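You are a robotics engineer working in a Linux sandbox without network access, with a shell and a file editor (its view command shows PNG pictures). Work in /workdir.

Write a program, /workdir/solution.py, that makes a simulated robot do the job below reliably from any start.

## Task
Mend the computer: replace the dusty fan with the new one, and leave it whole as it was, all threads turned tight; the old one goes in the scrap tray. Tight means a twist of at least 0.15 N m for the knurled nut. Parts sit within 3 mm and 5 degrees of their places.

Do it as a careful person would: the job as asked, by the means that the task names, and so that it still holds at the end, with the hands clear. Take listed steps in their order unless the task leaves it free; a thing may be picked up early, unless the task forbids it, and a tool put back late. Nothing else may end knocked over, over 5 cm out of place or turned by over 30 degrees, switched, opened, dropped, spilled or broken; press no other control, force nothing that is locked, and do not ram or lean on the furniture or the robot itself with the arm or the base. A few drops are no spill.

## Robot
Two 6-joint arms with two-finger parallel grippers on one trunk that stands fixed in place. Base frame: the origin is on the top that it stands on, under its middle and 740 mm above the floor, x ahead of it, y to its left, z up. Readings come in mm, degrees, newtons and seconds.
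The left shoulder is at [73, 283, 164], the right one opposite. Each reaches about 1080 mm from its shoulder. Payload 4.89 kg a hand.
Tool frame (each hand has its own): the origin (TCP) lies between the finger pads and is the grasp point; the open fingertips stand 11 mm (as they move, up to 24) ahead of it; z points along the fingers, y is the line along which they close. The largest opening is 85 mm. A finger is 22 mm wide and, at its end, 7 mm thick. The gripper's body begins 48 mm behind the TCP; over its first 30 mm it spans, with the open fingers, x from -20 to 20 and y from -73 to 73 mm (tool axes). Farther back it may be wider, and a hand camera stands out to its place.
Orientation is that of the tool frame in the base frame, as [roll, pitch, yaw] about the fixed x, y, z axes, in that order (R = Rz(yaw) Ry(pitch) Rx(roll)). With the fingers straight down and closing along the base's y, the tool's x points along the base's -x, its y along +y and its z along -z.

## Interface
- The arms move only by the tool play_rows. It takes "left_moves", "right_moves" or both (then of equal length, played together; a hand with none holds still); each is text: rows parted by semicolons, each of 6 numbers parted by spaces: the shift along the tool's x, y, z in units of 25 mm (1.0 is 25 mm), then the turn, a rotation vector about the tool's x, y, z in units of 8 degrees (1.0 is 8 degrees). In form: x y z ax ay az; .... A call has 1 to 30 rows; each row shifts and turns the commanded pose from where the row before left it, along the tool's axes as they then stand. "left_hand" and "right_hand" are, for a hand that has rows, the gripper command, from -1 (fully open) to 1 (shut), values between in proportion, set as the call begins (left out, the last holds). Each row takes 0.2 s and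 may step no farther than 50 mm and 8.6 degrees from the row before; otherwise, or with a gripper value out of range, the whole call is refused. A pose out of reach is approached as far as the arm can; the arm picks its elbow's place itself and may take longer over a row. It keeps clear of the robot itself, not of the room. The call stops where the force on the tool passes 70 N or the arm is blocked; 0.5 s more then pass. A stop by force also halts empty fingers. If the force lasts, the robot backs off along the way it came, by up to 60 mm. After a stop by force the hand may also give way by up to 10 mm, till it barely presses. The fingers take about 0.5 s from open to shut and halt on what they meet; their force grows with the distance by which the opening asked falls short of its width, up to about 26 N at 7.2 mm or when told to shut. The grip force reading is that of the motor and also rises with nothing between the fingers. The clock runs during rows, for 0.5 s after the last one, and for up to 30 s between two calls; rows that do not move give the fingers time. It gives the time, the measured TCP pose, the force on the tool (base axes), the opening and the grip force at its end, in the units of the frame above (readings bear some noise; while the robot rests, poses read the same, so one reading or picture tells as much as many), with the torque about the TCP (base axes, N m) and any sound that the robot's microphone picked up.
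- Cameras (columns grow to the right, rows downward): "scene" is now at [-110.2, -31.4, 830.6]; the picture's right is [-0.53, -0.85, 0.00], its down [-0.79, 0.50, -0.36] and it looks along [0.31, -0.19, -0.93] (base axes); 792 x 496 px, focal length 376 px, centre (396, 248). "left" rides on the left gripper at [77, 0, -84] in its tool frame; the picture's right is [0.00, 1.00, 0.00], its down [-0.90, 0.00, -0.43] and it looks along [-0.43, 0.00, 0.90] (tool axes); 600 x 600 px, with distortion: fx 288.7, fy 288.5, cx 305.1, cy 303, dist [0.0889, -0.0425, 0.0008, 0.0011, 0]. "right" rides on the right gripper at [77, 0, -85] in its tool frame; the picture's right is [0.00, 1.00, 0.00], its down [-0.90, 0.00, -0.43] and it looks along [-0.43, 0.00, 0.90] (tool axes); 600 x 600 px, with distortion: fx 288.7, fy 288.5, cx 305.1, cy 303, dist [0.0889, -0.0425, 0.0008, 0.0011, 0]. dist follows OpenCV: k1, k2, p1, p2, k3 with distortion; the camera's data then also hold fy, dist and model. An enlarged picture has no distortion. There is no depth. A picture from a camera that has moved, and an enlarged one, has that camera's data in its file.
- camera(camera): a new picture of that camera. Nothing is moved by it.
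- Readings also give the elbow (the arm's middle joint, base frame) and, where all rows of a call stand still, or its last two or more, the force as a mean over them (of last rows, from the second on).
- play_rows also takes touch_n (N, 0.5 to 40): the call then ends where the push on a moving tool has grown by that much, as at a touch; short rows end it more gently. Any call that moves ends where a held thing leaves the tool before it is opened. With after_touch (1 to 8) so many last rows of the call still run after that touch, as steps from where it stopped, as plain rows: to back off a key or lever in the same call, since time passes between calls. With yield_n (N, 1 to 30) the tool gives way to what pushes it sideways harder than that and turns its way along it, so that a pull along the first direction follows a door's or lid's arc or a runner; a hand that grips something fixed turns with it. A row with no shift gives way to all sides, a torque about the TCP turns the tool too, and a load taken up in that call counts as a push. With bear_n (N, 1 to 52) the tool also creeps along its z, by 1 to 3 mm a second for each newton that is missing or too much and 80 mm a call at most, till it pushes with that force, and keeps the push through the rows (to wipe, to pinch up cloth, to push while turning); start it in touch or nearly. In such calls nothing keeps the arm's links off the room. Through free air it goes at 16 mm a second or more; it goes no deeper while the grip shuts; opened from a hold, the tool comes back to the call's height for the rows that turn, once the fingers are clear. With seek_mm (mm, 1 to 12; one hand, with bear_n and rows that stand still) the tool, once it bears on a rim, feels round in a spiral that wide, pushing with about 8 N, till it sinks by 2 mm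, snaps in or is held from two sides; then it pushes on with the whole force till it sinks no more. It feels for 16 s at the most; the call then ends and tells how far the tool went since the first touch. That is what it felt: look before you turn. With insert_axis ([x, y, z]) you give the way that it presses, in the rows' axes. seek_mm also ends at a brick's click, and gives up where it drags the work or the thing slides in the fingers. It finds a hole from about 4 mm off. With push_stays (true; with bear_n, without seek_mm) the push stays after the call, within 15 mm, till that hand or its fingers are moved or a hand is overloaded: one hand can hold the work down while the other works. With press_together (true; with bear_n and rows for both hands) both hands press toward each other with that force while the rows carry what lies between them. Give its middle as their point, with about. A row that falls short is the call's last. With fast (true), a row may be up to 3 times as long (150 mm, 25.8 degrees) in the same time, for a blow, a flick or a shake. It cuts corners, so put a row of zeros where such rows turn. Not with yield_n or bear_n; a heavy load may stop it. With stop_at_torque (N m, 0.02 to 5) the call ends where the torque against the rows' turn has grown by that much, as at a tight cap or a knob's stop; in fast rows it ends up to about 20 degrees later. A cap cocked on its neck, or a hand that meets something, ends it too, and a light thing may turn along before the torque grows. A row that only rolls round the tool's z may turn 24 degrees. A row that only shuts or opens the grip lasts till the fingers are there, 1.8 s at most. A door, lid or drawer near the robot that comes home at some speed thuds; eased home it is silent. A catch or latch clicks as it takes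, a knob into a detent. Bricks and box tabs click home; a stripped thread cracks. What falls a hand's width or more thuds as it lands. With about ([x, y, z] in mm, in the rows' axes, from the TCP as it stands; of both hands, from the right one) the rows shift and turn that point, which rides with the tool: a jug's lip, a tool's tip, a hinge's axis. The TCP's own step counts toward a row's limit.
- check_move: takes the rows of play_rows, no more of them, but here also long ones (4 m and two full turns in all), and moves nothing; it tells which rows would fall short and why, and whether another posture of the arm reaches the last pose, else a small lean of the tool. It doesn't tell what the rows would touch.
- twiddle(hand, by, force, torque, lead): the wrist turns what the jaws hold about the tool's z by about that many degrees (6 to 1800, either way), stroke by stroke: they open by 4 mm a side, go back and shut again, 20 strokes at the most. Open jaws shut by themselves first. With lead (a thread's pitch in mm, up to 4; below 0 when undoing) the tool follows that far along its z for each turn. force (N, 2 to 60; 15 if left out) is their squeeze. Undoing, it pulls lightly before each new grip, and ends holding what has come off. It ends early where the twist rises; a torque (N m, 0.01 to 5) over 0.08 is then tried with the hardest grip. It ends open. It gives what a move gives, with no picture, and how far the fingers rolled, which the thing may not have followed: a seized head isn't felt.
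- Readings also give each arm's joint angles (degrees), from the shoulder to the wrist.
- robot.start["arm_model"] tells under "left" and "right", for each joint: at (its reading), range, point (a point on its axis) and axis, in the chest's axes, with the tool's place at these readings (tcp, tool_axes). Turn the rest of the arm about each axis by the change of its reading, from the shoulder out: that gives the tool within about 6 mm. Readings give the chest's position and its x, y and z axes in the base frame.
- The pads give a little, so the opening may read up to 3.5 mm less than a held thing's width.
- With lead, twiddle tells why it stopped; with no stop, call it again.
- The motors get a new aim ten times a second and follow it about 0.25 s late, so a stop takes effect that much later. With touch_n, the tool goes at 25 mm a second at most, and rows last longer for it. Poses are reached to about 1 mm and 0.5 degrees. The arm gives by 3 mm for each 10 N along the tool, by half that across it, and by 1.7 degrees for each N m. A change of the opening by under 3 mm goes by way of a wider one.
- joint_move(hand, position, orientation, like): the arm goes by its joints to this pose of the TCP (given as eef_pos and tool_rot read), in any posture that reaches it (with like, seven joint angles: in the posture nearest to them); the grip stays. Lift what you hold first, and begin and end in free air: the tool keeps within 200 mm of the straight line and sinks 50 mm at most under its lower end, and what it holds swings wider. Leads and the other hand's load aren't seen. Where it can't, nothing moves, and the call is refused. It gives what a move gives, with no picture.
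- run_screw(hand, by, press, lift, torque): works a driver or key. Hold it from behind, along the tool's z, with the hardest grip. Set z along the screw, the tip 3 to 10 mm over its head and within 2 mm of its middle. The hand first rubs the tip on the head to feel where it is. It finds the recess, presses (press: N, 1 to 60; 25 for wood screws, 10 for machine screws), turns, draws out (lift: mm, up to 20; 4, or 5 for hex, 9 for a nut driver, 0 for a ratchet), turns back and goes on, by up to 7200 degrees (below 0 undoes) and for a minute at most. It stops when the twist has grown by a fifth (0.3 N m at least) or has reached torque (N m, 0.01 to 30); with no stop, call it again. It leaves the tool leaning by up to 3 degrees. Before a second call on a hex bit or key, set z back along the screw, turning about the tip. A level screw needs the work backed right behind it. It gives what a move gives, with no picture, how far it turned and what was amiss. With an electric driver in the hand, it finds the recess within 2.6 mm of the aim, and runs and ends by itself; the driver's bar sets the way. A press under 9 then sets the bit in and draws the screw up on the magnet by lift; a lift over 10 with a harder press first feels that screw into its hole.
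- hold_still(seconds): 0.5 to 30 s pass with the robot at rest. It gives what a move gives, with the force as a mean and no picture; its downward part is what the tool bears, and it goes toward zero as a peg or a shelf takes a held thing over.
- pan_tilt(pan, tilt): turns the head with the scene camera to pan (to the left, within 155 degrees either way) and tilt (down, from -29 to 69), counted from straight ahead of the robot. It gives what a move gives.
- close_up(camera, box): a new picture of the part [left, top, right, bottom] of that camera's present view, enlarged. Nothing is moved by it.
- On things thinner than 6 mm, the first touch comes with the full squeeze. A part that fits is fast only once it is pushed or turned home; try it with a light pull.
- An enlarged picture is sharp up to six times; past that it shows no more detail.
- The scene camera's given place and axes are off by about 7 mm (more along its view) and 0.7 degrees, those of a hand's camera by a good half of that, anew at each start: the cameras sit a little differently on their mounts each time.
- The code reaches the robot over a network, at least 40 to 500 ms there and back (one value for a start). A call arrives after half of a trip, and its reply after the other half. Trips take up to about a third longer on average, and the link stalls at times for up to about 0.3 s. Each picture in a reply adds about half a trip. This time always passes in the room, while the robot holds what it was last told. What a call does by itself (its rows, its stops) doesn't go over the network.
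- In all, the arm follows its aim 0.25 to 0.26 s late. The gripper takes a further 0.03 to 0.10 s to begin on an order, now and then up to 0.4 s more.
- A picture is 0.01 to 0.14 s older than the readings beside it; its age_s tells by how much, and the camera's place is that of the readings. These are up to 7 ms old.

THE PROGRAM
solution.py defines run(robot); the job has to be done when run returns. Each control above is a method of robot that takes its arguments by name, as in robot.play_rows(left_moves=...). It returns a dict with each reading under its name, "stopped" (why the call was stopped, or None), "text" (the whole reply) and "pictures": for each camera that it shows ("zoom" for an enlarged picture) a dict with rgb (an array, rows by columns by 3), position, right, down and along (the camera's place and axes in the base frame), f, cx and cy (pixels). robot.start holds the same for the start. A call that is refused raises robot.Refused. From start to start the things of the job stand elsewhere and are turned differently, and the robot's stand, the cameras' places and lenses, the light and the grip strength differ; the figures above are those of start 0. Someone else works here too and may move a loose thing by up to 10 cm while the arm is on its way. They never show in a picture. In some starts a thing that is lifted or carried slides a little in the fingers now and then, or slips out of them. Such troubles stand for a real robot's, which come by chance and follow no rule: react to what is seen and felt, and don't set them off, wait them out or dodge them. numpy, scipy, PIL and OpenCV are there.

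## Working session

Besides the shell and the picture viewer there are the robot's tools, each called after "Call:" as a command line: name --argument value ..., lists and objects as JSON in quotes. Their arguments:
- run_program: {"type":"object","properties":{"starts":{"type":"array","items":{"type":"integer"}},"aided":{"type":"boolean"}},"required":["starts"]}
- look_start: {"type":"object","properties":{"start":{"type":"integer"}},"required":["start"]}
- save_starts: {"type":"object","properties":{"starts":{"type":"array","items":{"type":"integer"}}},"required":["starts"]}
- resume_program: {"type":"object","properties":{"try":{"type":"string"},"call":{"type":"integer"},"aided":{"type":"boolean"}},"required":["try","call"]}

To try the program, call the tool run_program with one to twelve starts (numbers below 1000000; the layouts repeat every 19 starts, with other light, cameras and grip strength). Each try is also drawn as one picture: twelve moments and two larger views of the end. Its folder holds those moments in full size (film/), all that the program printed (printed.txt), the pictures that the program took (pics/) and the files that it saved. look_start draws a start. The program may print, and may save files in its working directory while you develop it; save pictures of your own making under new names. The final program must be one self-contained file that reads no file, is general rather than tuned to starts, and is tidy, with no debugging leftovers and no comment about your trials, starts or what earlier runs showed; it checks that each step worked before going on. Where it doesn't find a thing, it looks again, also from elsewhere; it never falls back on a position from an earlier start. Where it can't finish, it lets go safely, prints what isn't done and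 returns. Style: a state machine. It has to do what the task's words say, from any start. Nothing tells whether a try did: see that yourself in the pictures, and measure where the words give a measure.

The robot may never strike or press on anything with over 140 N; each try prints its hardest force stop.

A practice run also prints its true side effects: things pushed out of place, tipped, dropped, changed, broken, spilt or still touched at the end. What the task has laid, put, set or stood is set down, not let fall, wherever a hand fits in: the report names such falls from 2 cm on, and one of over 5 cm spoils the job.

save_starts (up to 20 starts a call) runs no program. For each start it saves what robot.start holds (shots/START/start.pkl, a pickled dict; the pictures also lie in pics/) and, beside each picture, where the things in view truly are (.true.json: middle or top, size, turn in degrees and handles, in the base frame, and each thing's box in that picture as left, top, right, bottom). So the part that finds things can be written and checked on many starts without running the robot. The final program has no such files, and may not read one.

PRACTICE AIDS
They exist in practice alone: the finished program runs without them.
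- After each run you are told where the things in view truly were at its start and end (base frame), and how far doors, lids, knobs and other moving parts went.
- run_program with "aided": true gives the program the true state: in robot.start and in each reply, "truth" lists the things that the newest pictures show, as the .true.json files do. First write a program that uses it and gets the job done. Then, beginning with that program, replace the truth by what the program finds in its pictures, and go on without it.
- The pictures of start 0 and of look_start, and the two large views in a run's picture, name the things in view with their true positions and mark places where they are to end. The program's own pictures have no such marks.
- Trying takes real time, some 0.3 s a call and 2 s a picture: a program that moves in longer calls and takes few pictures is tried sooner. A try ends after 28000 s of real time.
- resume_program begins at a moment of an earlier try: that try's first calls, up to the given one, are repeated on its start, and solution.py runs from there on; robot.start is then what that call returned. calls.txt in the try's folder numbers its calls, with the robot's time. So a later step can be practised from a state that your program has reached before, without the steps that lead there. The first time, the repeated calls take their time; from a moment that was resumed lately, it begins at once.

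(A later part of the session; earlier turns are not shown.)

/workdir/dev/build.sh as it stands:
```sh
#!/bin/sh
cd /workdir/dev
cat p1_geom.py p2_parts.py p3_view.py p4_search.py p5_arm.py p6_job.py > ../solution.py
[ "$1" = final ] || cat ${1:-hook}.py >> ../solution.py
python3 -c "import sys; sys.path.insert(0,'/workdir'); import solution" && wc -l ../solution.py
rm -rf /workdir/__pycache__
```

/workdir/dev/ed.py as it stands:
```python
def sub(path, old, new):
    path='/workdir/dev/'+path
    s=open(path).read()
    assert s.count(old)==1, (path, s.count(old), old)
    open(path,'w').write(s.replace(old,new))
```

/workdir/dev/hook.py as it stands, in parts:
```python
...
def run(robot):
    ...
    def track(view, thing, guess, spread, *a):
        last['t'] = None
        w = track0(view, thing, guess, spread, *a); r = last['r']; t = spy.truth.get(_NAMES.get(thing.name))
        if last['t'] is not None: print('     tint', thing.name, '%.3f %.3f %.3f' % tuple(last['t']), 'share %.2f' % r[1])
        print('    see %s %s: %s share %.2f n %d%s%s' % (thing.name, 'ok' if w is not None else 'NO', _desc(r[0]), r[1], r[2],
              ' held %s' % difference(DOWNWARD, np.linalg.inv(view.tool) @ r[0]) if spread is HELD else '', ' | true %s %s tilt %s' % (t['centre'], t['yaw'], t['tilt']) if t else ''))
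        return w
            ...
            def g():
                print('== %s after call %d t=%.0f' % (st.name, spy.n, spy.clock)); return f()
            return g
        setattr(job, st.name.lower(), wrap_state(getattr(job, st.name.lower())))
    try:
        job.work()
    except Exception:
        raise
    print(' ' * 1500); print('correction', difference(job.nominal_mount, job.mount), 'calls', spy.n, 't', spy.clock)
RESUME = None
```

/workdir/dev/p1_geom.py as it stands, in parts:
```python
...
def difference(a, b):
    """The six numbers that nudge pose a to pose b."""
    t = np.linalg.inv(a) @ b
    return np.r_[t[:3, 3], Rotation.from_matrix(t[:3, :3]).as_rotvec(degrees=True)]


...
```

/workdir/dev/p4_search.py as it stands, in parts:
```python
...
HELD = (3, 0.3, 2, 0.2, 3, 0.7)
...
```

Call:
run_program --starts '[0,1,2,5,6,7,8,10]' --aided true

```text
start 0: the program ran to its end; ended at 492 s after 311 calls; force stops 0; side effects: none; picture: runs/020_start0/film.png
truly, at the start (base frame, mm): fan middle [217.0, -42.0, 18.0], turned -42.0 degrees; air duct middle [146.0, 132.0, 46.0], turned -90.0 degrees; knurled nut middle [146.0, 100.0, 60.0], turned -90.0 degrees; dusty fan middle [146.0, 160.0, 43.0], turned -90.0 degrees; scrap tray top [176.0, -221.0, 4.0], turned -94.0 degrees; computer leaflet middle [506.0, 515.0, 133.0], turned -90.0 degrees; vice jaw middle [740.0, 199.0, 130.0], slid to -0.0 (shut 0.0, open 80.0); vice screw bar middle [740.0, 125.0, 106.0], turned to 0.0 degrees (shut 0.0, open 200.0); red patch lead middle [270.0, 530.0, 2.0]; yellow patch lead middle [270.0, 594.0, 2.0]; class computer middle [164.0, 130.0, 37.0], turned -90.0 degrees; repair board middle [199.0, 70.0, 5.0], turned -90.0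 degrees
truly, at the end (base frame, mm): fan middle [145.0, 163.0, 43.0], turned -92.0 degrees; air duct middle [144.0, 136.0, 46.0], turned -92.0 degrees; knurled nut middle [142.0, 103.0, 60.0], turned 115.0 degrees; dusty fan middle [177.0, -224.0, 12.0], turned -154.0 degrees; scrap tray top [176.0, -222.0, 4.0], turned -94.0 degrees; computer leaflet middle [506.0, 515.0, 133.0], turned -90.0 degrees; red patch lead middle [270.0, 530.0, 2.0]
truly, parts that move: vice jaw slides from 0 (shut) to 80 (open) mm: -0 at the start, -0 to -0 on the way, -0 at the end; vice screw bar turns from 0 (shut) to 200 (open) degrees: 0 at the start, 0 to 0 on the way, 0 at the end
] yaw -92.0 tilt 0.1 share 0.97 n 240 | true [162.0, 133.0, 37.0] -92.0 tilt 0
     tint duct 0.344 0.339 0.317 share 0.85
    see duct ok: [143.  135.8  53.4] yaw -91.8 tilt 0.6 share 0.85 n 205 | true [144.0, 136.0, 46.0] -92.0 tilt 0
      #284 close_up {'camera': 'left', 'box': [167, 138, 462, 433]}
     tint computer 0.334 0.390 0.276 share 0.96
    see computer ok: [143.3 136.   53.1] yaw -92.0 tilt 0.1 share 0.96 n 240 | true [162.0, 133.0, 37.0] -92.0 tilt 0
     tint nut 0.342 0.333 0.325 share 1.00
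    see nut ok: [142.4 103.5  66.4] yaw -92.0 tilt 0.1 share 1.00 n 48 | true [142.0, 103.0, 60.0] 115.0 tilt 0
      #285 t=489 rows7  -> [145.2, 136.5, 399.0] [-179.9, -0.1, -171.2] F[0.2, 0.4, -0.6] Tz0.03 gap 42.2 j6 55 
      #286 t=492 rows10 {'left_hand': -1.0} -> [400.9, 421.0, 401.1] [-179.9, -0.2, -179.7] F[0.2, 0.1, -0.6] Tz0.00 gap 85.2 j6 -23 
The fan is replaced, the computer is whole and the nut is tight.
                                                                                                                                                                                                                                                                                                                                                                                                                                                                                                                                                                                                                                                                                                                                                                                                                                                                                                                                                                                                                                                                                                                                                                                                                                                                                                                                                                                                                                                                                                                                                            
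correction [-1.1 -2.3  1.4  0.2  0.1 -0.4] calls 286 t 491.5

start 1: the program ran to its end; ended at 539 s after 340 calls; force stops 0; side effects: none; picture: runs/020_start1/film.png
truly, at the start (base frame, mm): fan middle [204.0, -62.0, 18.0], turned -9.0 degrees; air duct middle [196.0, 82.0, 46.0], turned -90.0 degrees; knurled nut middle [196.0, 50.0, 60.0], turned -90.0 degrees; dusty fan middle [196.0, 110.0, 43.0], turned -90.0 degrees; scrap tray top [171.0, -279.0, 4.0], turned -83.0 degrees; vice jaw middle [790.0, 149.0, 130.0], slid to -0.0 (shut 0.0, open 80.0); computer leaflet middle [556.0, 465.0, 133.0], turned -90.0 degrees; lab balance tare button middle [930.0, 451.0, 121.0], slid to -0.0 (shut 0.0, open 2.0); balance pan middle [870.0, 571.0, 153.0], turned 0.0 degrees; vice screw bar middle [790.0, 75.0, 106.0], turned to 0.0 degrees (shut 0.0, open 200.0); lab balance side door middle [972.0, 570.0, 252.0], slid to 0.0 (shut 0.0, open 108.0); repair board middle [249.0, 20.0, 5.0], turned -90.0 degrees; scrap tray middle [171.0, -279.0, 13.0], turned -83.0 degrees
truly, at the end (base frame, mm): fan middle [196.0, 113.0, 43.0], turned -92.0 degrees; air duct middle [196.0, 85.0, 46.0], turned -92.0 degrees; knurled nut middle [194.0, 52.0, 60.0], turned 113.0 degrees; dusty fan middle [172.0, -282.0, 12.0], turned -143.0 degrees; scrap tray top [171.0, -279.0, 4.0], turned -83.0 degrees; computer leaflet middle [556.0, 465.0, 133.0], turned -90.0 degrees; red patch lead middle [320.0, 480.0, 2.0]; yellow patch lead middle [320.0, 544.0, 2.0]; black patch lead middle [320.0, 608.0, 2.0]
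truly, parts that move: vice jaw slides from 0 (shut) to 80 (open) mm: -0 at the start, -0 to -0 on the way, -0 at the end; lab balance tare button slides from 0 (shut) to 2 (open) mm: -0 at the start, -0 to -0 on the way, -0 at the end; vice screw bar turns from 0 (shut) to 200 (open) degrees: 0 at the start, 0 to 0 on the way, 0 at the end; lab balance side door slides from 0 (shut) to 108 (open) mm: 0 at the start, 0 to 0 on the way, 0 at the end
84.9  53. ] yaw -91.5 tilt 0.2 share 0.98 n 247 | true [213.0, 82.0, 37.0] -91.0 tilt 0
     tint duct 0.359 0.339 0.302 share 0.91
    see duct ok: [195.6  85.5  52.9] yaw -92.1 tilt 0.1 share 0.91 n 205 | true [196.0, 85.0, 46.0] -92.0 tilt 0
      #315 close_up {'camera': 'left', 'box': [158, 133, 456, 430]}
     tint computer 0.353 0.384 0.264 share 0.97
    see computer ok: [195.1  84.9  53. ] yaw -91.5 tilt 0.2 share 0.97 n 247 | true [213.0, 82.0, 37.0] -91.0 tilt 0
     tint nut 0.357 0.336 0.307 share 1.00
    see nut ok: [193.9  52.6  67.4] yaw -91.5 tilt 0.2 share 1.00 n 48 | true [194.0, 52.0, 60.0] 113.0 tilt 0
      #316 t=536 rows7  -> [193.3, 88.9, 397.5] [180.0, -0.1, -169.6] F[-0.5, -0.6, -0.4] Tz0.00 gap 42.5 j6 56 
      #317 t=539 rows10 {'left_hand': -1.0} -> [398.0, 424.5, 401.3] [180.0, -0.1, -179.9] F[-0.1, 0.5, 0.6] Tz-0.01 gap 84.8 j6 -24 
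The fan is replaced, the computer is whole and the nut is tight.
                                                                                                                                                                                                                                                                                                                                                                                                                                                                                                                                                                                                                                                                                                                                                                                                                                                                                                                                                                                                                                                                                                                                                                                                                                                                                                                                                                                                                                                                                                                                                            
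correction [0.6 0.7 4.3 0.7 0.3 0.5] calls 317 t 539.3

start 2: the program ran to its end; ended at 473 s after 327 calls; force stops 0; side effects: none; picture: runs/020_start2/film.png
truly, at the start (base frame, mm): fan middle [158.0, -90.0, 18.0], turned 132.0 degrees; air duct middle [196.0, 132.0, 46.0], turned -90.0 degrees; knurled nut middle [196.0, 100.0, 60.0], turned -90.0 degrees; dusty fan middle [196.0, 160.0, 43.0], turned -90.0 degrees; scrap tray top [219.0, -237.0, 4.0], turned -97.0 degrees; computer leaflet middle [556.0, 515.0, 133.0], turned -90.0 degrees; vice jaw middle [790.0, 199.0, 130.0], slid to -0.0 (shut 0.0, open 80.0); balance pan middle [870.0, 621.0, 153.0], turned 0.0 degrees; lab balance tare button middle [930.0, 501.0, 121.0], slid to -0.0 (shut 0.0, open 2.0); vice screw bar middle [790.0, 125.0, 106.0], turned to 0.0 degrees (shut 0.0, open 200.0); lab balance side door middle [972.0, 620.0, 252.0], slid to 0.0 (shut 0.0, open 108.0)
truly, at the end (base frame, mm): fan middle [195.0, 162.0, 43.0], turned -92.0 degrees; air duct middle [194.0, 134.0, 46.0], turned -92.0 degrees; knurled nut middle [192.0, 102.0, 60.0], turned 121.0 degrees; dusty fan middle [218.0, -239.0, 12.0], turned -157.0 degrees; scrap tray top [219.0, -237.0, 4.0], turned -97.0 degrees; computer leaflet middle [556.0, 515.0, 133.0], turned -90.0 degrees; red patch lead middle [320.0, 530.0, 2.0]; yellow patch lead middle [320.0, 594.0, 2.0]
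truly, parts that move: vice jaw slides from 0 (shut) to 80 (open) mm: -0 at the start, -0 to -0 on the way, -0 at the end; lab balance tare button slides from 0 (shut) to 2 (open) mm: -0 at the start, -0 to -0 on the way, -0 at the end; vice screw bar turns from 0 (shut) to 200 (open) degrees: 0 at the start, 0 to 0 on the way, 0 at the end; lab balance side door slides from 0 (shut) to 108 (open) mm: 0 at the start, 0 to 0 on the way, 0 at the end
] yaw -92.0 tilt 0.2 share 0.96 n 242 | true [212.0, 131.0, 37.0] -92.0 tilt 0
     tint duct 0.325 0.338 0.338 share 0.93
    see duct ok: [194.  133.7  52.7] yaw -92.3 tilt 0.3 share 0.93 n 202 | true [194.0, 134.0, 46.0] -92.0 tilt 0
      #300 close_up {'camera': 'left', 'box': [149, 104, 473, 429]}
     tint computer 0.299 0.399 0.302 share 0.96
    see computer ok: [193.7 134.4  52.7] yaw -92.0 tilt 0.2 share 0.96 n 242 | true [212.0, 131.0, 37.0] -92.0 tilt 0
     tint nut 0.314 0.336 0.349 share 1.00
    see nut ok: [192.2 102.   67. ] yaw -92.1 tilt 0.2 share 1.00 n 48 | true [192.0, 102.0, 60.0] 121.0 tilt 0
      #301 t=471 rows7  -> [194.3, 132.2, 399.2] [-180.0, 0.1, -164.4] F[0.7, -0.1, -1.0] Tz0.02 gap 42.0 j6 56 
      #302 t=473 rows9 {'left_hand': -1.0} -> [397.6, 421.3, 398.9] [-180.0, -0.1, -180.0] F[-0.2, -0.3, 0.4] Tz0.01 gap 85.3 j6 -24 
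The fan is replaced, the computer is whole and the nut is tight.
                                                                                                                                                                                                                                                                                                                                                                                                                                                                                                                                                                                                                                                                                                                                                                                                                                                                                                                                                                                                                                                                                                                                                                                                                                                                                                                                                                                                                                                                                                                                                            
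correction [ 1.1  4.8 10.6 -0.1 -0.3 -0.4] calls 302 t 473.2

start 5: the program ran to its end; ended at 459 s after 333 calls; force stops 0; side effects: none; picture: runs/020_start5/film.png
truly, at the start (base frame, mm): fan middle [219.0, -97.0, 18.0], turned 5.0 degrees; air duct middle [146.0, 132.0, 46.0], turned -90.0 degrees; knurled nut middle [146.0, 100.0, 60.0], turned -90.0 degrees; dusty fan middle [146.0, 160.0, 43.0], turned -90.0 degrees; scrap tray top [151.0, -223.0, 4.0], turned -83.0 degrees; computer leaflet middle [506.0, 515.0, 133.0], turned -90.0 degrees; vice jaw middle [740.0, 200.0, 130.0], slid to -0.0 (shut 0.0, open 80.0); vice screw bar middle [740.0, 125.0, 106.0], turned to 0.0 degrees (shut 0.0, open 200.0); balance pan middle [820.0, 622.0, 153.0], turned 0.0 degrees; lab balance tare button middle [880.0, 501.0, 121.0], slid to -0.0 (shut 0.0, open 2.0); lab balance side door middle [921.0, 620.0, 252.0], slid to 0.0 (shut 0.0, open 108.0)
truly, at the end (base frame, mm): fan middle [146.0, 162.0, 43.0], turned -91.0 degrees; air duct middle [146.0, 134.0, 46.0], turned -92.0 degrees; knurled nut middle [144.0, 102.0, 60.0], turned 55.0 degrees; dusty fan middle [151.0, -226.0, 12.0], turned -142.0 degrees; scrap tray top [151.0, -223.0, 4.0], turned -83.0 degrees; computer leaflet middle [506.0, 515.0, 133.0], turned -90.0 degrees; red patch lead middle [270.0, 530.0, 2.0]
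truly, parts that move: vice jaw slides from 0 (shut) to 80 (open) mm: -0 at the start, -0 to -0 on the way, -0 at the end; vice screw bar turns from 0 (shut) to 200 (open) degrees: 0 at the start, 0 to 0 on the way, 0 at the end; lab balance tare button slides from 0 (shut) to 2 (open) mm: -0 at the start, -0 to -0 on the way, -0 at the end; lab balance side door slides from 0 (shut) to 108 (open) mm: 0 at the start, 0 to 0 on the way, 0 at the end
7] yaw -91.4 tilt 0.1 share 0.97 n 246 | true [163.0, 132.0, 37.0] -92.0 tilt 0
     tint duct 0.352 0.336 0.312 share 0.93
    see duct ok: [145.4 133.7  52.5] yaw -91.5 tilt 0.2 share 0.93 n 208 | true [146.0, 134.0, 46.0] -92.0 tilt 0
      #308 close_up {'camera': 'left', 'box': [165, 145, 452, 431]}
     tint computer 0.336 0.369 0.296 share 0.97
    see computer ok: [144.6 134.4  52.7] yaw -91.4 tilt 0.1 share 0.97 n 246 | true [163.0, 132.0, 37.0] -92.0 tilt 0
     tint nut 0.344 0.335 0.321 share 1.00
    see nut ok: [143.4 102.2  67.3] yaw -91.4 tilt 0.1 share 1.00 n 48 | true [144.0, 102.0, 60.0] 55.0 tilt 0
      #309 t=457 rows7  -> [145.0, 133.3, 402.4] [179.9, 0.1, -171.4] F[-0.5, 0.1, -0.7] Tz0.02 gap 41.5 j6 56 
      #310 t=459 rows10 {'left_hand': -1.0} -> [399.7, 422.5, 398.2] [-179.8, -0.3, -179.8] F[-0.2, 0.5, -0.6] Tz0.00 gap 85.3 j6 -24 
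The fan is replaced, the computer is whole and the nut is tight.
                                                                                                                                                                                                                                                                                                                                                                                                                                                                                                                                                                                                                                                                                                                                                                                                                                                                                                                                                                                                                                                                                                                                                                                                                                                                                                                                                                                                                                                                                                                                                            
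correction [ 1.6 -5.5 -2.6  0.4 -0.1 -0.3] calls 310 t 459.3

start 6: the program ran to its end; ended at 456 s after 331 calls; force stops 0; side effects: none; picture: runs/020_start6/film.png
truly, at the start (base frame, mm): fan middle [171.0, -65.0, 18.0], turned 149.0 degrees; air duct middle [196.0, 82.0, 46.0], turned -90.0 degrees; knurled nut middle [196.0, 50.0, 60.0], turned -90.0 degrees; dusty fan middle [196.0, 110.0, 43.0], turned -90.0 degrees; scrap tray top [190.0, -287.0, 4.0], turned -100.0 degrees; vice jaw middle [790.0, 149.0, 130.0], slid to -0.0 (shut 0.0, open 80.0); computer leaflet middle [544.0, 474.0, 133.0], turned -90.0 degrees; vice screw bar middle [790.0, 75.0, 106.0], turned to 0.0 degrees (shut 0.0, open 200.0)
truly, at the end (base frame, mm): fan middle [196.0, 111.0, 43.0], turned -91.0 degrees; air duct middle [195.0, 85.0, 46.0], turned -91.0 degrees; knurled nut middle [195.0, 52.0, 60.0], turned 114.0 degrees; dusty fan middle [188.0, -287.0, 12.0], turned -160.0 degrees; scrap tray top [190.0, -287.0, 4.0], turned -100.0 degrees; computer leaflet middle [544.0, 474.0, 133.0], turned -90.0 degrees; red patch lead middle [320.0, 480.0, 2.0]; yellow patch lead middle [320.0, 544.0, 2.0]; black patch lead middle [320.0, 608.0, 2.0]
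truly, parts that move: vice jaw slides from 0 (shut) to 80 (open) mm: -0 at the start, -0 to -0 on the way, -0 at the end; vice screw bar turns from 0 (shut) to 200 (open) degrees: 0 at the start, 0 to 0 on the way, 0 at the end
52.9] yaw -91.0 tilt 0.1 share 0.97 n 247 | true [214.0, 81.0, 37.0] -91.0 tilt 0
     tint duct 0.342 0.334 0.324 share 0.92
    see duct ok: [195.2  84.8  53. ] yaw -91.1 tilt 0.4 share 0.92 n 207 | true [195.0, 85.0, 46.0] -91.0 tilt 0
      #306 close_up {'camera': 'left', 'box': [167, 136, 467, 435]}
     tint computer 0.331 0.380 0.288 share 0.97
    see computer ok: [196.   83.7  52.9] yaw -91.0 tilt 0.0 share 0.97 n 247 | true [214.0, 81.0, 37.0] -91.0 tilt 0
     tint nut 0.339 0.333 0.328 share 1.00
    see nut ok: [195.2  51.5  67.1] yaw -91.0 tilt 0.0 share 1.00 n 48 | true [195.0, 52.0, 60.0] 114.0 tilt 0
      #307 t=454 rows7  -> [195.3, 84.5, 398.6] [180.0, 0.1, -169.5] F[-0.2, -0.2, 0.5] Tz0.02 gap 42.3 j6 57 
      #308 t=456 rows10 {'left_hand': -1.0} -> [394.7, 423.1, 397.4] [-179.9, -0.1, -179.3] F[-0.6, -0.4, -0.2] Tz0.01 gap 85.2 j6 -23 
The fan is replaced, the computer is whole and the nut is tight.
                                                                                                                                                                                                                                                                                                                                                                                                                                                                                                                                                                                                                                                                                                                                                                                                                                                                                                                                                                                                                                                                                                                                                                                                                                                                                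                                                                                                                                                                                                                                                                            
correction [-2.9 -4.   4.6  0.2 -0.3  0. ] calls 308 t 456.4

start 7: the program ran to its end; ended at 522 s after 310 calls; force stops 0; side effects: none; picture: runs/020_start7/film.png
truly, at the start (base frame, mm): fan middle [240.0, -27.0, 18.0], turned -9.0 degrees; air duct middle [196.0, 132.0, 46.0], turned -90.0 degrees; knurled nut middle [196.0, 100.0, 60.0], turned -90.0 degrees; dusty fan middle [196.0, 160.0, 43.0], turned -90.0 degrees; scrap tray top [194.0, -225.0, 4.0], turned -91.0 degrees; computer leaflet middle [556.0, 515.0, 133.0], turned -90.0 degrees; balance pan middle [870.0, 622.0, 153.0], turned 0.0 degrees; vice jaw middle [790.0, 200.0, 130.0], slid to -0.0 (shut 0.0, open 80.0); lab balance tare button middle [930.0, 501.0, 121.0], slid to -0.0 (shut 0.0, open 2.0); lab balance side door middle [971.0, 620.0, 252.0], slid to 0.0 (shut 0.0, open 108.0); vice screw bar middle [790.0, 125.0, 106.0], turned to 0.0 degrees (shut 0.0, open 200.0); red patch lead middle [320.0, 530.0, 2.0]
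truly, at the end (base frame, mm): fan middle [194.0, 162.0, 43.0], turned -92.0 degrees; air duct middle [194.0, 134.0, 46.0], turned -92.0 degrees; knurled nut middle [193.0, 101.0, 60.0], turned 122.0 degrees; dusty fan middle [191.0, -224.0, 12.0], turned -151.0 degrees; scrap tray top [194.0, -225.0, 4.0], turned -91.0 degrees; computer leaflet middle [556.0, 515.0, 133.0], turned -90.0 degrees; red patch lead middle [320.0, 530.0, 2.0]; yellow patch lead middle [320.0, 594.0, 2.0]
truly, parts that move: vice jaw slides from 0 (shut) to 80 (open) mm: -0 at the start, -0 to -0 on the way, -0 at the end; lab balance tare button slides from 0 (shut) to 2 (open) mm: -0 at the start, -0 to -0 on the way, -0 at the end; lab balance side door slides from 0 (shut) to 108 (open) mm: 0 at the start, 0 to 0 on the way, 0 at the end; vice screw bar turns from 0 (shut) to 200 (open) degrees: 0 at the start, 0 to 0 on the way, 0 at the end
.7] yaw -91.5 tilt 0.1 share 0.98 n 248 | true [212.0, 131.0, 37.0] -92.0 tilt 0
     tint duct 0.339 0.341 0.320 share 0.92
    see duct ok: [193.6 134.   52.8] yaw -91.8 tilt 0.6 share 0.92 n 203 | true [194.0, 134.0, 46.0] -92.0 tilt 0
      #284 close_up {'camera': 'left', 'box': [153, 133, 451, 431]}
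     tint computer 0.293 0.422 0.285 share 0.98
    see computer ok: [193.6 133.6  52.7] yaw -91.5 tilt 0.1 share 0.98 n 248 | true [212.0, 131.0, 37.0] -92.0 tilt 0
     tint nut 0.332 0.339 0.329 share 1.00
    see nut ok: [192.8 101.3  66.6] yaw -91.6 tilt 0.1 share 1.00 n 48 | true [193.0, 101.0, 60.0] 122.0 tilt 0
      #285 t=519 rows7  -> [192.9, 132.1, 399.2] [179.9, -0.2, -164.4] F[-0.4, -0.8, 0.8] Tz-0.01 gap 42.6 j6 56 
      #286 t=522 rows9 {'left_hand': -1.0} -> [399.9, 419.8, 399.6] [179.9, 0.0, 179.9] F[-0.3, 0.1, -0.1] Tz0.02 gap 85.0 j6 -23 
The fan is replaced, the computer is whole and the nut is tight.
                                                                                                                                                                                                                                                                                                                                                                                                                                                                                                                                                                                                                                                                                                                                                                                                                                                                                                                                                                                                                                                                                                                                                                                                                                                                                                                                                                                                                                                                                                                                                            
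correction [ 4.6 -0.1 -4.   0.1 -0.1 -0.3] calls 286 t 521.6

start 8: the program ran to its end; ended at 475 s after 318 calls; force stops 0; side effects: none; picture: runs/020_start8/film.png
truly, at the start (base frame, mm): fan middle [244.0, -111.0, 18.0], turned 135.0 degrees; air duct middle [196.0, 132.0, 46.0], turned -90.0 degrees; knurled nut middle [196.0, 100.0, 60.0], turned -90.0 degrees; dusty fan middle [196.0, 160.0, 43.0], turned -90.0 degrees; scrap tray top [193.0, -222.0, 4.0], turned -90.0 degrees; computer leaflet middle [547.0, 530.0, 133.0], turned -90.0 degrees; vice jaw middle [790.0, 200.0, 130.0], slid to -0.0 (shut 0.0, open 80.0); balance pan middle [870.0, 622.0, 153.0], turned 0.0 degrees; lab balance tare button middle [930.0, 501.0, 121.0], slid to -0.0 (shut 0.0, open 2.0); vice screw bar middle [790.0, 125.0, 106.0], turned to 0.0 degrees (shut 0.0, open 200.0); lab balance side door middle [971.0, 620.0, 252.0], slid to 0.0 (shut 0.0, open 108.0); repair board middle [249.0, 70.0, 5.0], turned -90.0 degrees
truly, at the end (base frame, mm): fan middle [195.0, 161.0, 43.0], turned -92.0 degrees; air duct middle [195.0, 132.0, 46.0], turned -92.0 degrees; knurled nut middle [193.0, 101.0, 60.0], turned 122.0 degrees; dusty fan middle [186.0, -222.0, 12.0], turned -150.0 degrees; scrap tray top [193.0, -222.0, 4.0], turned -90.0 degrees; computer leaflet middle [547.0, 530.0, 133.0], turned -90.0 degrees; red patch lead middle [320.0, 530.0, 2.0]; yellow patch lead middle [320.0, 594.0, 2.0]
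truly, parts that move: vice jaw slides from 0 (shut) to 80 (open) mm: -0 at the start, -0 to -0 on the way, -0 at the end; lab balance tare button slides from 0 (shut) to 2 (open) mm: -0 at the start, -0 to -0 on the way, -0 at the end; vice screw bar turns from 0 (shut) to 200 (open) degrees: 0 at the start, 0 to 0 on the way, 0 at the end; lab balance side door slides from 0 (shut) to 108 (open) mm: 0 at the start, 0 to 0 on the way, 0 at the end
.4] yaw -91.5 tilt 0.1 share 0.98 n 247 | true [212.0, 131.0, 37.0] -92.0 tilt 0
     tint duct 0.324 0.342 0.334 share 0.92
    see duct ok: [194.9 132.3  53.3] yaw -91.8 tilt 0.4 share 0.92 n 204 | true [195.0, 132.0, 46.0] -92.0 tilt 0
      #292 close_up {'camera': 'left', 'box': [152, 122, 463, 433]}
     tint computer 0.292 0.409 0.300 share 0.96
    see computer ok: [194.2 133.3  53.4] yaw -91.5 tilt 0.1 share 0.96 n 245 | true [212.0, 131.0, 37.0] -92.0 tilt 0
     tint nut 0.303 0.335 0.362 share 1.00
    see nut ok: [193.3 100.9  67. ] yaw -91.5 tilt 0.1 share 1.00 n 48 | true [193.0, 101.0, 60.0] 122.0 tilt 0
      #293 t=472 rows7  -> [192.5, 135.7, 402.9] [-179.9, 0.0, -164.6] F[1.0, 1.0, 0.1] Tz-0.02 gap 41.8 j6 55 
      #294 t=475 rows9 {'left_hand': -1.0} -> [403.1, 419.1, 399.5] [-179.8, -0.3, -179.9] F[0.4, 0.2, -0.4] Tz0.00 gap 84.9 j6 -23 
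The fan is replaced, the computer is whole and the nut is tight.
                                                                                                                                                                                                                                                                                                                                                                                                                                                                                                                                                                                                                                                                                                                                                                                                                                                                                                                                                                                                                                                                                                                                                                                                                                                                                                                                                                                                                                                                                                                                                            
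correction [-1.2  1.7  4.4  0.3  0.3  0.3] calls 294 t 474.8

start 10: the program ran to its end; ended at 429 s after 308 calls; force stops 0; side effects: none; picture: runs/020_start10/film.png
truly, at the start (base frame, mm): fan middle [273.0, -14.0, 18.0], turned -41.0 degrees; air duct middle [196.0, 132.0, 46.0], turned -90.0 degrees; knurled nut middle [196.0, 100.0, 60.0], turned -90.0 degrees; dusty fan middle [196.0, 160.0, 43.0], turned -90.0 degrees; scrap tray top [159.0, -236.0, 4.0], turned -98.0 degrees; computer leaflet middle [549.0, 523.0, 133.0], turned -91.0 degrees; vice screw bar middle [790.0, 125.0, 106.0], turned to 0.0 degrees (shut 0.0, open 200.0); red patch lead middle [320.0, 530.0, 2.0]; vice jaw middle [790.0, 199.0, 130.0], slid to -0.0 (shut 0.0, open 80.0); class computer middle [214.0, 130.0, 37.0], turned -90.0 degrees; yellow patch lead middle [320.0, 594.0, 2.0]; repair board middle [249.0, 70.0, 5.0], turned -90.0 degrees
truly, at the end (base frame, mm): fan middle [195.0, 162.0, 43.0], turned -92.0 degrees; air duct middle [195.0, 134.0, 46.0], turned -92.0 degrees; knurled nut middle [193.0, 102.0, 60.0], turned 121.0 degrees; dusty fan middle [157.0, -234.0, 12.0], turned -159.0 degrees; scrap tray top [159.0, -236.0, 4.0], turned -98.0 degrees; computer leaflet middle [549.0, 523.0, 133.0], turned -91.0 degrees; red patch lead middle [320.0, 530.0, 2.0]; yellow patch lead middle [320.0, 594.0, 2.0]
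truly, parts that move: vice screw bar turns from 0 (shut) to 200 (open) degrees: 0 at the start, 0 to 0 on the way, 0 at the end; vice jaw slides from 0 (shut) to 80 (open) mm: -0 at the start, -0 to -0 on the way, -0 at the end
] yaw -91.4 tilt 0.1 share 0.97 n 249 | true [212.0, 131.0, 37.0] -92.0 tilt 0
     tint duct 0.339 0.337 0.325 share 0.91
    see duct ok: [194.3 134.1  52.1] yaw -91.3 tilt 0.4 share 0.91 n 203 | true [195.0, 134.0, 46.0] -92.0 tilt 0
      #282 close_up {'camera': 'left', 'box': [165, 126, 468, 428]}
     tint computer 0.301 0.405 0.295 share 0.96
    see computer ok: [193.9 134.   52.1] yaw -91.4 tilt 0.1 share 0.96 n 249 | true [212.0, 131.0, 37.0] -92.0 tilt 0
     tint nut 0.314 0.328 0.358 share 1.00
    see nut ok: [192.8 101.7  66.2] yaw -91.4 tilt 0.1 share 1.00 n 48 | true [193.0, 102.0, 60.0] 121.0 tilt 0
      #283 t=426 rows7  -> [193.5, 135.6, 396.7] [179.9, 0.1, -164.6] F[0.5, 0.0, -0.6] Tz-0.01 gap 42.4 j6 55 
      #284 t=429 rows9 {'left_hand': -1.0} -> [399.7, 418.4, 398.4] [-179.8, -0.2, -179.6] F[-0.3, 0.6, -0.3] Tz-0.02 gap 85.2 j6 -23 
The fan is replaced, the computer is whole and the nut is tight.
                                                                                                                                                                                                                                                                                                                                                                                                                                                                                                                                                                                                                                                                                                                                                                                                                                                                                                                                                                                                                                                                                                                                                                                                                                                                                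                                                                                                                                                                                                                                                                            
correction [-4.6  3.4 -4.7  0.5 -0.3 -0.4] calls 284 t 428.7
```

```bash
cd /workdir; cat > dev/sum.sh <<'EOF'
#!/bin/sh
# states only where something happened
for r in "$@"; do echo "#### $r"; grep -E "^==|^Trying|^While|^Not done|seek_mm|left the tool|sound|heard|Error|^MOVED${X:+|$X}" $r/printed.txt | sed "s/{'camera': 'left', 'box'://; s/stopped in row/STOP/; s/^ *//" | cut -c1-${W:-130} | awk '/^==/{st=$2; next}{print st": " $0}' | uniq; done
EOF
dev/sum.sh runs/020_start*; cat > dev/stats.py <<'EOF'
import re,sys,collections,numpy as np
np.set_printoptions(suppress=True,precision=3)
T=collections.defaultdict(list);S=collections.defaultdict(list);H=collections.defaultdict(list)
for r in sys.argv[1:]:
    for l in open(r+'/printed.txt'):
        m=re.match(r' +tint (.*?) ([\d.na]+) ([\d.na]+) ([\d.na]+) share',l)
        if m: T[m[1]].append([float(x) for x in m.groups()[1:]])
        m=re.match(r' +see (.*?) (ok|NO): .*share ([\d.]+) n (\d+)(?: held \[(.*?)\])?',l)
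        if m:
            S[m[1],m[2],bool(m[5])].append(float(m[3]))
            if m[5]: H[m[1]].append([float(x) for x in m[5].split()])
for k,v in T.items():
    v=np.array(v);r,g,b=v.T
    print(k,len(v),'ptp max %.3f'%np.ptp(v,axis=1).max(),'b-r %.3f..%.3f'%((b-r).min(),(b-r).max()),'g-r min %.3f'%(g-r).min(),'r-max min %.3f'%(r-np.maximum(g,b)).min())
for k,v in sorted(S.items()): print(k,len(v),np.percentile(v,[0,5,50,100]))
for k,v in H.items(): v=np.array(v); print('held',k,v.min(0),v.max(0))
EOF
python3 dev/stats.py runs/020_start*
```

```text
#### runs/020_start0
#### runs/020_start1
FIT_DUCT: #188 t=329 rows3 {'bear_n': 8, 'seek_mm': 4} -> [195.7, 84.2, 60.7] [-180.0, 0.6, 88.6] F[-0.6, -0.6, 0.0] Tz0.03 gap 57.0 j6 -46 
FIT_NUT: #221 t=378 rows3 {'bear_n': 8, 'seek_mm': 4} -> [194.6, 50.9, 83.5] [179.7, -2.8, 100.6] F[0.9, -0.4, 0.0] Tz-0.01 gap 24.1 j6 -28
#### runs/020_start10
#### runs/020_start2
#### runs/020_start5
#### runs/020_start6
FIT_NUT: #223 t=327 rows3 {'bear_n': 8, 'seek_mm': 4} -> [196.1, 52.7, 82.4] [180.0, -3.7, -79.4] F[-0.5, 0.2, 0.1] Tz0.03 gap 23.6 j6 149 
#### runs/020_start7
#### runs/020_start8
computer 328 ptp max 0.273 b-r -0.125..0.081 g-r min -0.008 r-max min -0.273
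new fan 56 ptp max 0.409 b-r 0.245..0.409 g-r min 0.106 r-max min -0.409
scrap tray 45 ptp max 0.348 b-r -0.348..-0.154 g-r min -0.305 r-max min 0.148
nut 224 ptp max 0.104 b-r -0.060..0.104 g-r min -0.024 r-max min -0.104
duct 80 ptp max 0.075 b-r -0.075..0.014 g-r min -0.023 r-max min -0.021
dusty fan 43 ptp max 0.155 b-r -0.155..-0.064 g-r min -0.054 r-max min 0.005
('computer', 'ok', False) 328 [0.62  0.844 0.94  1.   ]
('duct', 'ok', False) 64 [0.85  0.893 0.96  1.   ]
('duct', 'ok', True) 16 [0.91  0.917 0.97  0.99 ]
('dusty fan', 'ok', False) 32 [0.96 0.97 0.98 0.99]
('dusty fan', 'ok', True) 11 [0.93 0.94 0.99 1.  ]
('new fan', 'NO', False) 7 [0.13  0.148 0.24  0.38 ]
('new fan', 'ok', False) 40 [0.66 0.75 0.98 1.  ]
('new fan', 'ok', True) 16 [0.89  0.913 0.94  0.97 ]
('nut', 'ok', False) 208 [0.85 0.92 1.   1.  ]
('nut', 'ok', True) 16 [0.79  0.858 1.    1.   ]
('scrap tray', 'NO', False) 29 [0.   0.12 0.41 0.54]
('scrap tray', 'ok', False) 45 [0.55  0.586 0.71  0.87 ]
held dusty fan [ -0.5  -0.3 -12.3  -0.2  -0.3  -0.1] [ 0.2  0.2 -8.8  0.3  0.7  0.3]
held new fan [  -0.7   -0.3  -10.    -1.2   -0.5 -179.9] [ -0.    0.3  -8.8   0.8   0.5 179.9]
held duct [  -0.7   -0.2   -9.3   -1.    -0.2 -180. ] [ 0.6  0.3 -7.8  0.6  0.3  0.1]
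held nut [ -0.6  -0.1 -15.    0.    0.8   0. ] [  1.    0.3 -11.9   0.1   4.2   0. ]
```

```bash
cd /workdir; grep -h "see nut.*held" runs/020_start*/printed.txt | sed 's/ share/\tshare/' | cut -f2 | cut -c1-110 | head -8; grep -h "see scrap tray" runs/020_start{1,7}/printed.txt | cut -c5-125; cat dev/vis.py | head -40; cd dev; python3 - <<'EOF'
from ed import sub
sub('hook.py',"""        if last['t'] is not None:""","""        if spread is HELD or (thing.name == 'scrap tray' and r[1] > 0.4) or (w is None and r[1] > 0.5) or SAVE_ALL:
            pickle.dump(dict(picture=view.picture, tool=view.tool, camera=view.camera, clear=view.clear, where=r[0], truth=spy.truth, guess=guess), open('view_%03d_%s.pkl' % (spy.n, thing.name.replace(' ', '_')), 'wb'))
        if last['t'] is not None and TINT:""")
sub('hook.py',"RESUME = None","RESUME = None\nSAVE_ALL = TINT = False")
sub('hook.py',"print(' ' * 1500); print('correction', difference(job.nominal_mount, job.mount), 'calls', spy.n, 't', spy.clock)","print('mount', difference(job.nominal_mount, job.mount), 'calls', spy.n, 't', spy.clock); print(' ' * 3200 + '.')")
EOF
./build.sh
```

```text
share 1.00 n 32 held [ -0.4  -0.1 -12.2  -0.    1.9   0. ] | true [144.0, 103.0, 82.0] 144.0 tilt 0
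share 1.00 n 32 held [ -0.6  -0.1 -12.5  -0.    3.2  -0. ] | true [144.0, 103.0, 76.0] 144.0 tilt 2
share 1.00 n 32 held [  0.5   0.2 -12.3   0.    1.9  -0. ] | true [194.0, 52.0, 79.0] 146.0 tilt 2
share 1.00 n 32 held [  0.3   0.3 -12.6   0.1   2.9  -0. ] | true [194.0, 50.0, 76.0] 146.0 tilt 2
share 0.97 n 32 held [  0.9  -0.1 -13.3   0.    0.8   0. ] | true [195.0, 101.0, 78.0] 150.0 tilt 2
share 0.97 n 31 held [  1.   -0.1 -13.1   0.    0.9   0. ] | true [195.0, 101.0, 75.0] 150.0 tilt 2
share 0.79 n 33 held [ -0.4   0.3 -14.4   0.    1.2  -0. ] | true [194.0, 104.0, 80.0] 150.0 tilt 1
share 1.00 n 33 held [ -0.4   0.2 -14.2   0.    1.4  -0. ] | true [194.0, 101.0, 75.0] 150.0 tilt 1
see scrap tray ok: [ 164.7 -278.2   21.2] yaw -82.1 tilt 0.0 share 0.65 n 137
see scrap tray NO: [ 164.6 -276.9   20.6] yaw -82.9 tilt 0.0 share 0.53 n 161 | true [171.0, -279.0, 13.0] -83.0 tilt 0
see scrap tray ok: [ 172.  -281.    25.1] yaw -82.8 tilt 0.0 share 0.62 n 162 | true [171.0, -279.0, 13.0] -83.0 tilt 0
see scrap tray ok: [ 172.2 -279.8   25. ] yaw -82.9 tilt 0.0 share 0.84 n 108 | true [171.0, -279.0, 13.0] -83.0 tilt 0
see scrap tray ok: [ 170.5 -279.9   27.5] yaw -82.9 tilt 0.0 share 0.80 n 151 | true [171.0, -279.0, 13.0] -83.0 tilt 0
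see scrap tray ok: [ 170.5 -279.5   26.8] yaw -82.9 tilt 0.0 share 0.70 n 142 | true [171.0, -279.0, 13.0] -83.0 tilt 0
see scrap tray ok: [ 189.9 -216.9   36.7] yaw -91.1 tilt 0.0 share 0.64 n 132
see scrap tray NO: [ 190.9 -216.2   35. ] yaw -91.0 tilt 0.0 share 0.43 n 162 | true [194.0, -225.0, 13.0] -91.0 tilt 0
see scrap tray NO: [ 194.  -232.6   33.2] yaw -91.0 tilt 0.0 share 0.46 n 162 | true [194.0, -225.0, 13.0] -91.0 tilt 0
see scrap tray NO: [ 193.7 -223.3   34.8] yaw -91.3 tilt 0.0 share 0.44 n 162 | true [194.0, -225.0, 13.0] -91.0 tilt 0
see scrap tray NO: [ 207.8 -237.7   42.4] yaw 178.8 tilt 0.0 share 0.39 n 158 | true [194.0, -225.0, 13.0] -91.0 tilt 0
see scrap tray ok: [ 194.  -235.4   24.3] yaw -91.2 tilt 0.0 share 0.61 n 162 | true [194.0, -225.0, 13.0] -91.0 tilt 0
see scrap tray NO: [ 191.9 -235.7   27.5] yaw -91.0 tilt 0.0 share 0.37 n 113 | true [194.0, -225.0, 13.0] -91.0 tilt 0
see scrap tray ok: [ 192.2 -224.9   27.2] yaw -91.2 tilt 0.0 share 0.73 n 113 | true [194.0, -225.0, 13.0] -91.0 tilt 0
see scrap tray ok: [ 192.  -224.6   27.3] yaw -91.2 tilt 0.0 share 0.72 n 111 | true [194.0, -225.0, 13.0] -91.0 tilt 0
see scrap tray ok: [ 192.5 -225.    27.5] yaw -91.3 tilt 0.0 share 0.70 n 154 | true [194.0, -225.0, 13.0] -91.0 tilt 0
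see scrap tray ok: [ 192.3 -225.    27.6] yaw -91.2 tilt 0.1 share 0.69 n 137 | true [194.0, -225.0, 13.0] -91.0 tilt 0
import os
DEBUG=False
_d=os.path.dirname(__file__)
for _f in ('p1_geom','p2_parts','p3_view','p4_search'):
    if os.path.exists(f'{_d}/{_f}.py'): exec(compile(open(f'{_d}/{_f}.py').read(),f'{_d}/{_f}.py','exec'))
def draw(view,outline,where,reach=0.8,scale=1):
    im=cv2.resize(view.picture['rgb'],None,fx=scale,fy=scale,interpolation=cv2.INTER_CUBIC)
    cl=cv2.resize(view.clear,None,fx=scale,fy=scale,interpolation=cv2.INTER_NEAREST)==0
    im[cl]=(im[cl]*0.6+np.array([60,0,60])).astype(np.uint8)
    m=Matches(view,outline,where,reach)
    for u in view.project(place(where,showing(outline,where,view)[:,:3])): cv2.circle(im,tuple(((u+.5)*scale-.5).round().astype(int).tolist()),1,(255,0,0),-1)
    if len(m.points):
        ok=np.abs(m.misses(where))<max(0.45,0.7*m.pixel)
        for u in view.project(place(where,m.points[ok,:3])): cv2.circle(im,tuple(((u+.5)*scale-.5).round().astype(int).tolist()),1,(0,255,0),-1)
    return im
def desc(T): return '%s yaw %.2f tilt %.2f'%(T[:3,3].round(2),yaw_of(T),tilt_of(T))
1291 ../solution.py
```

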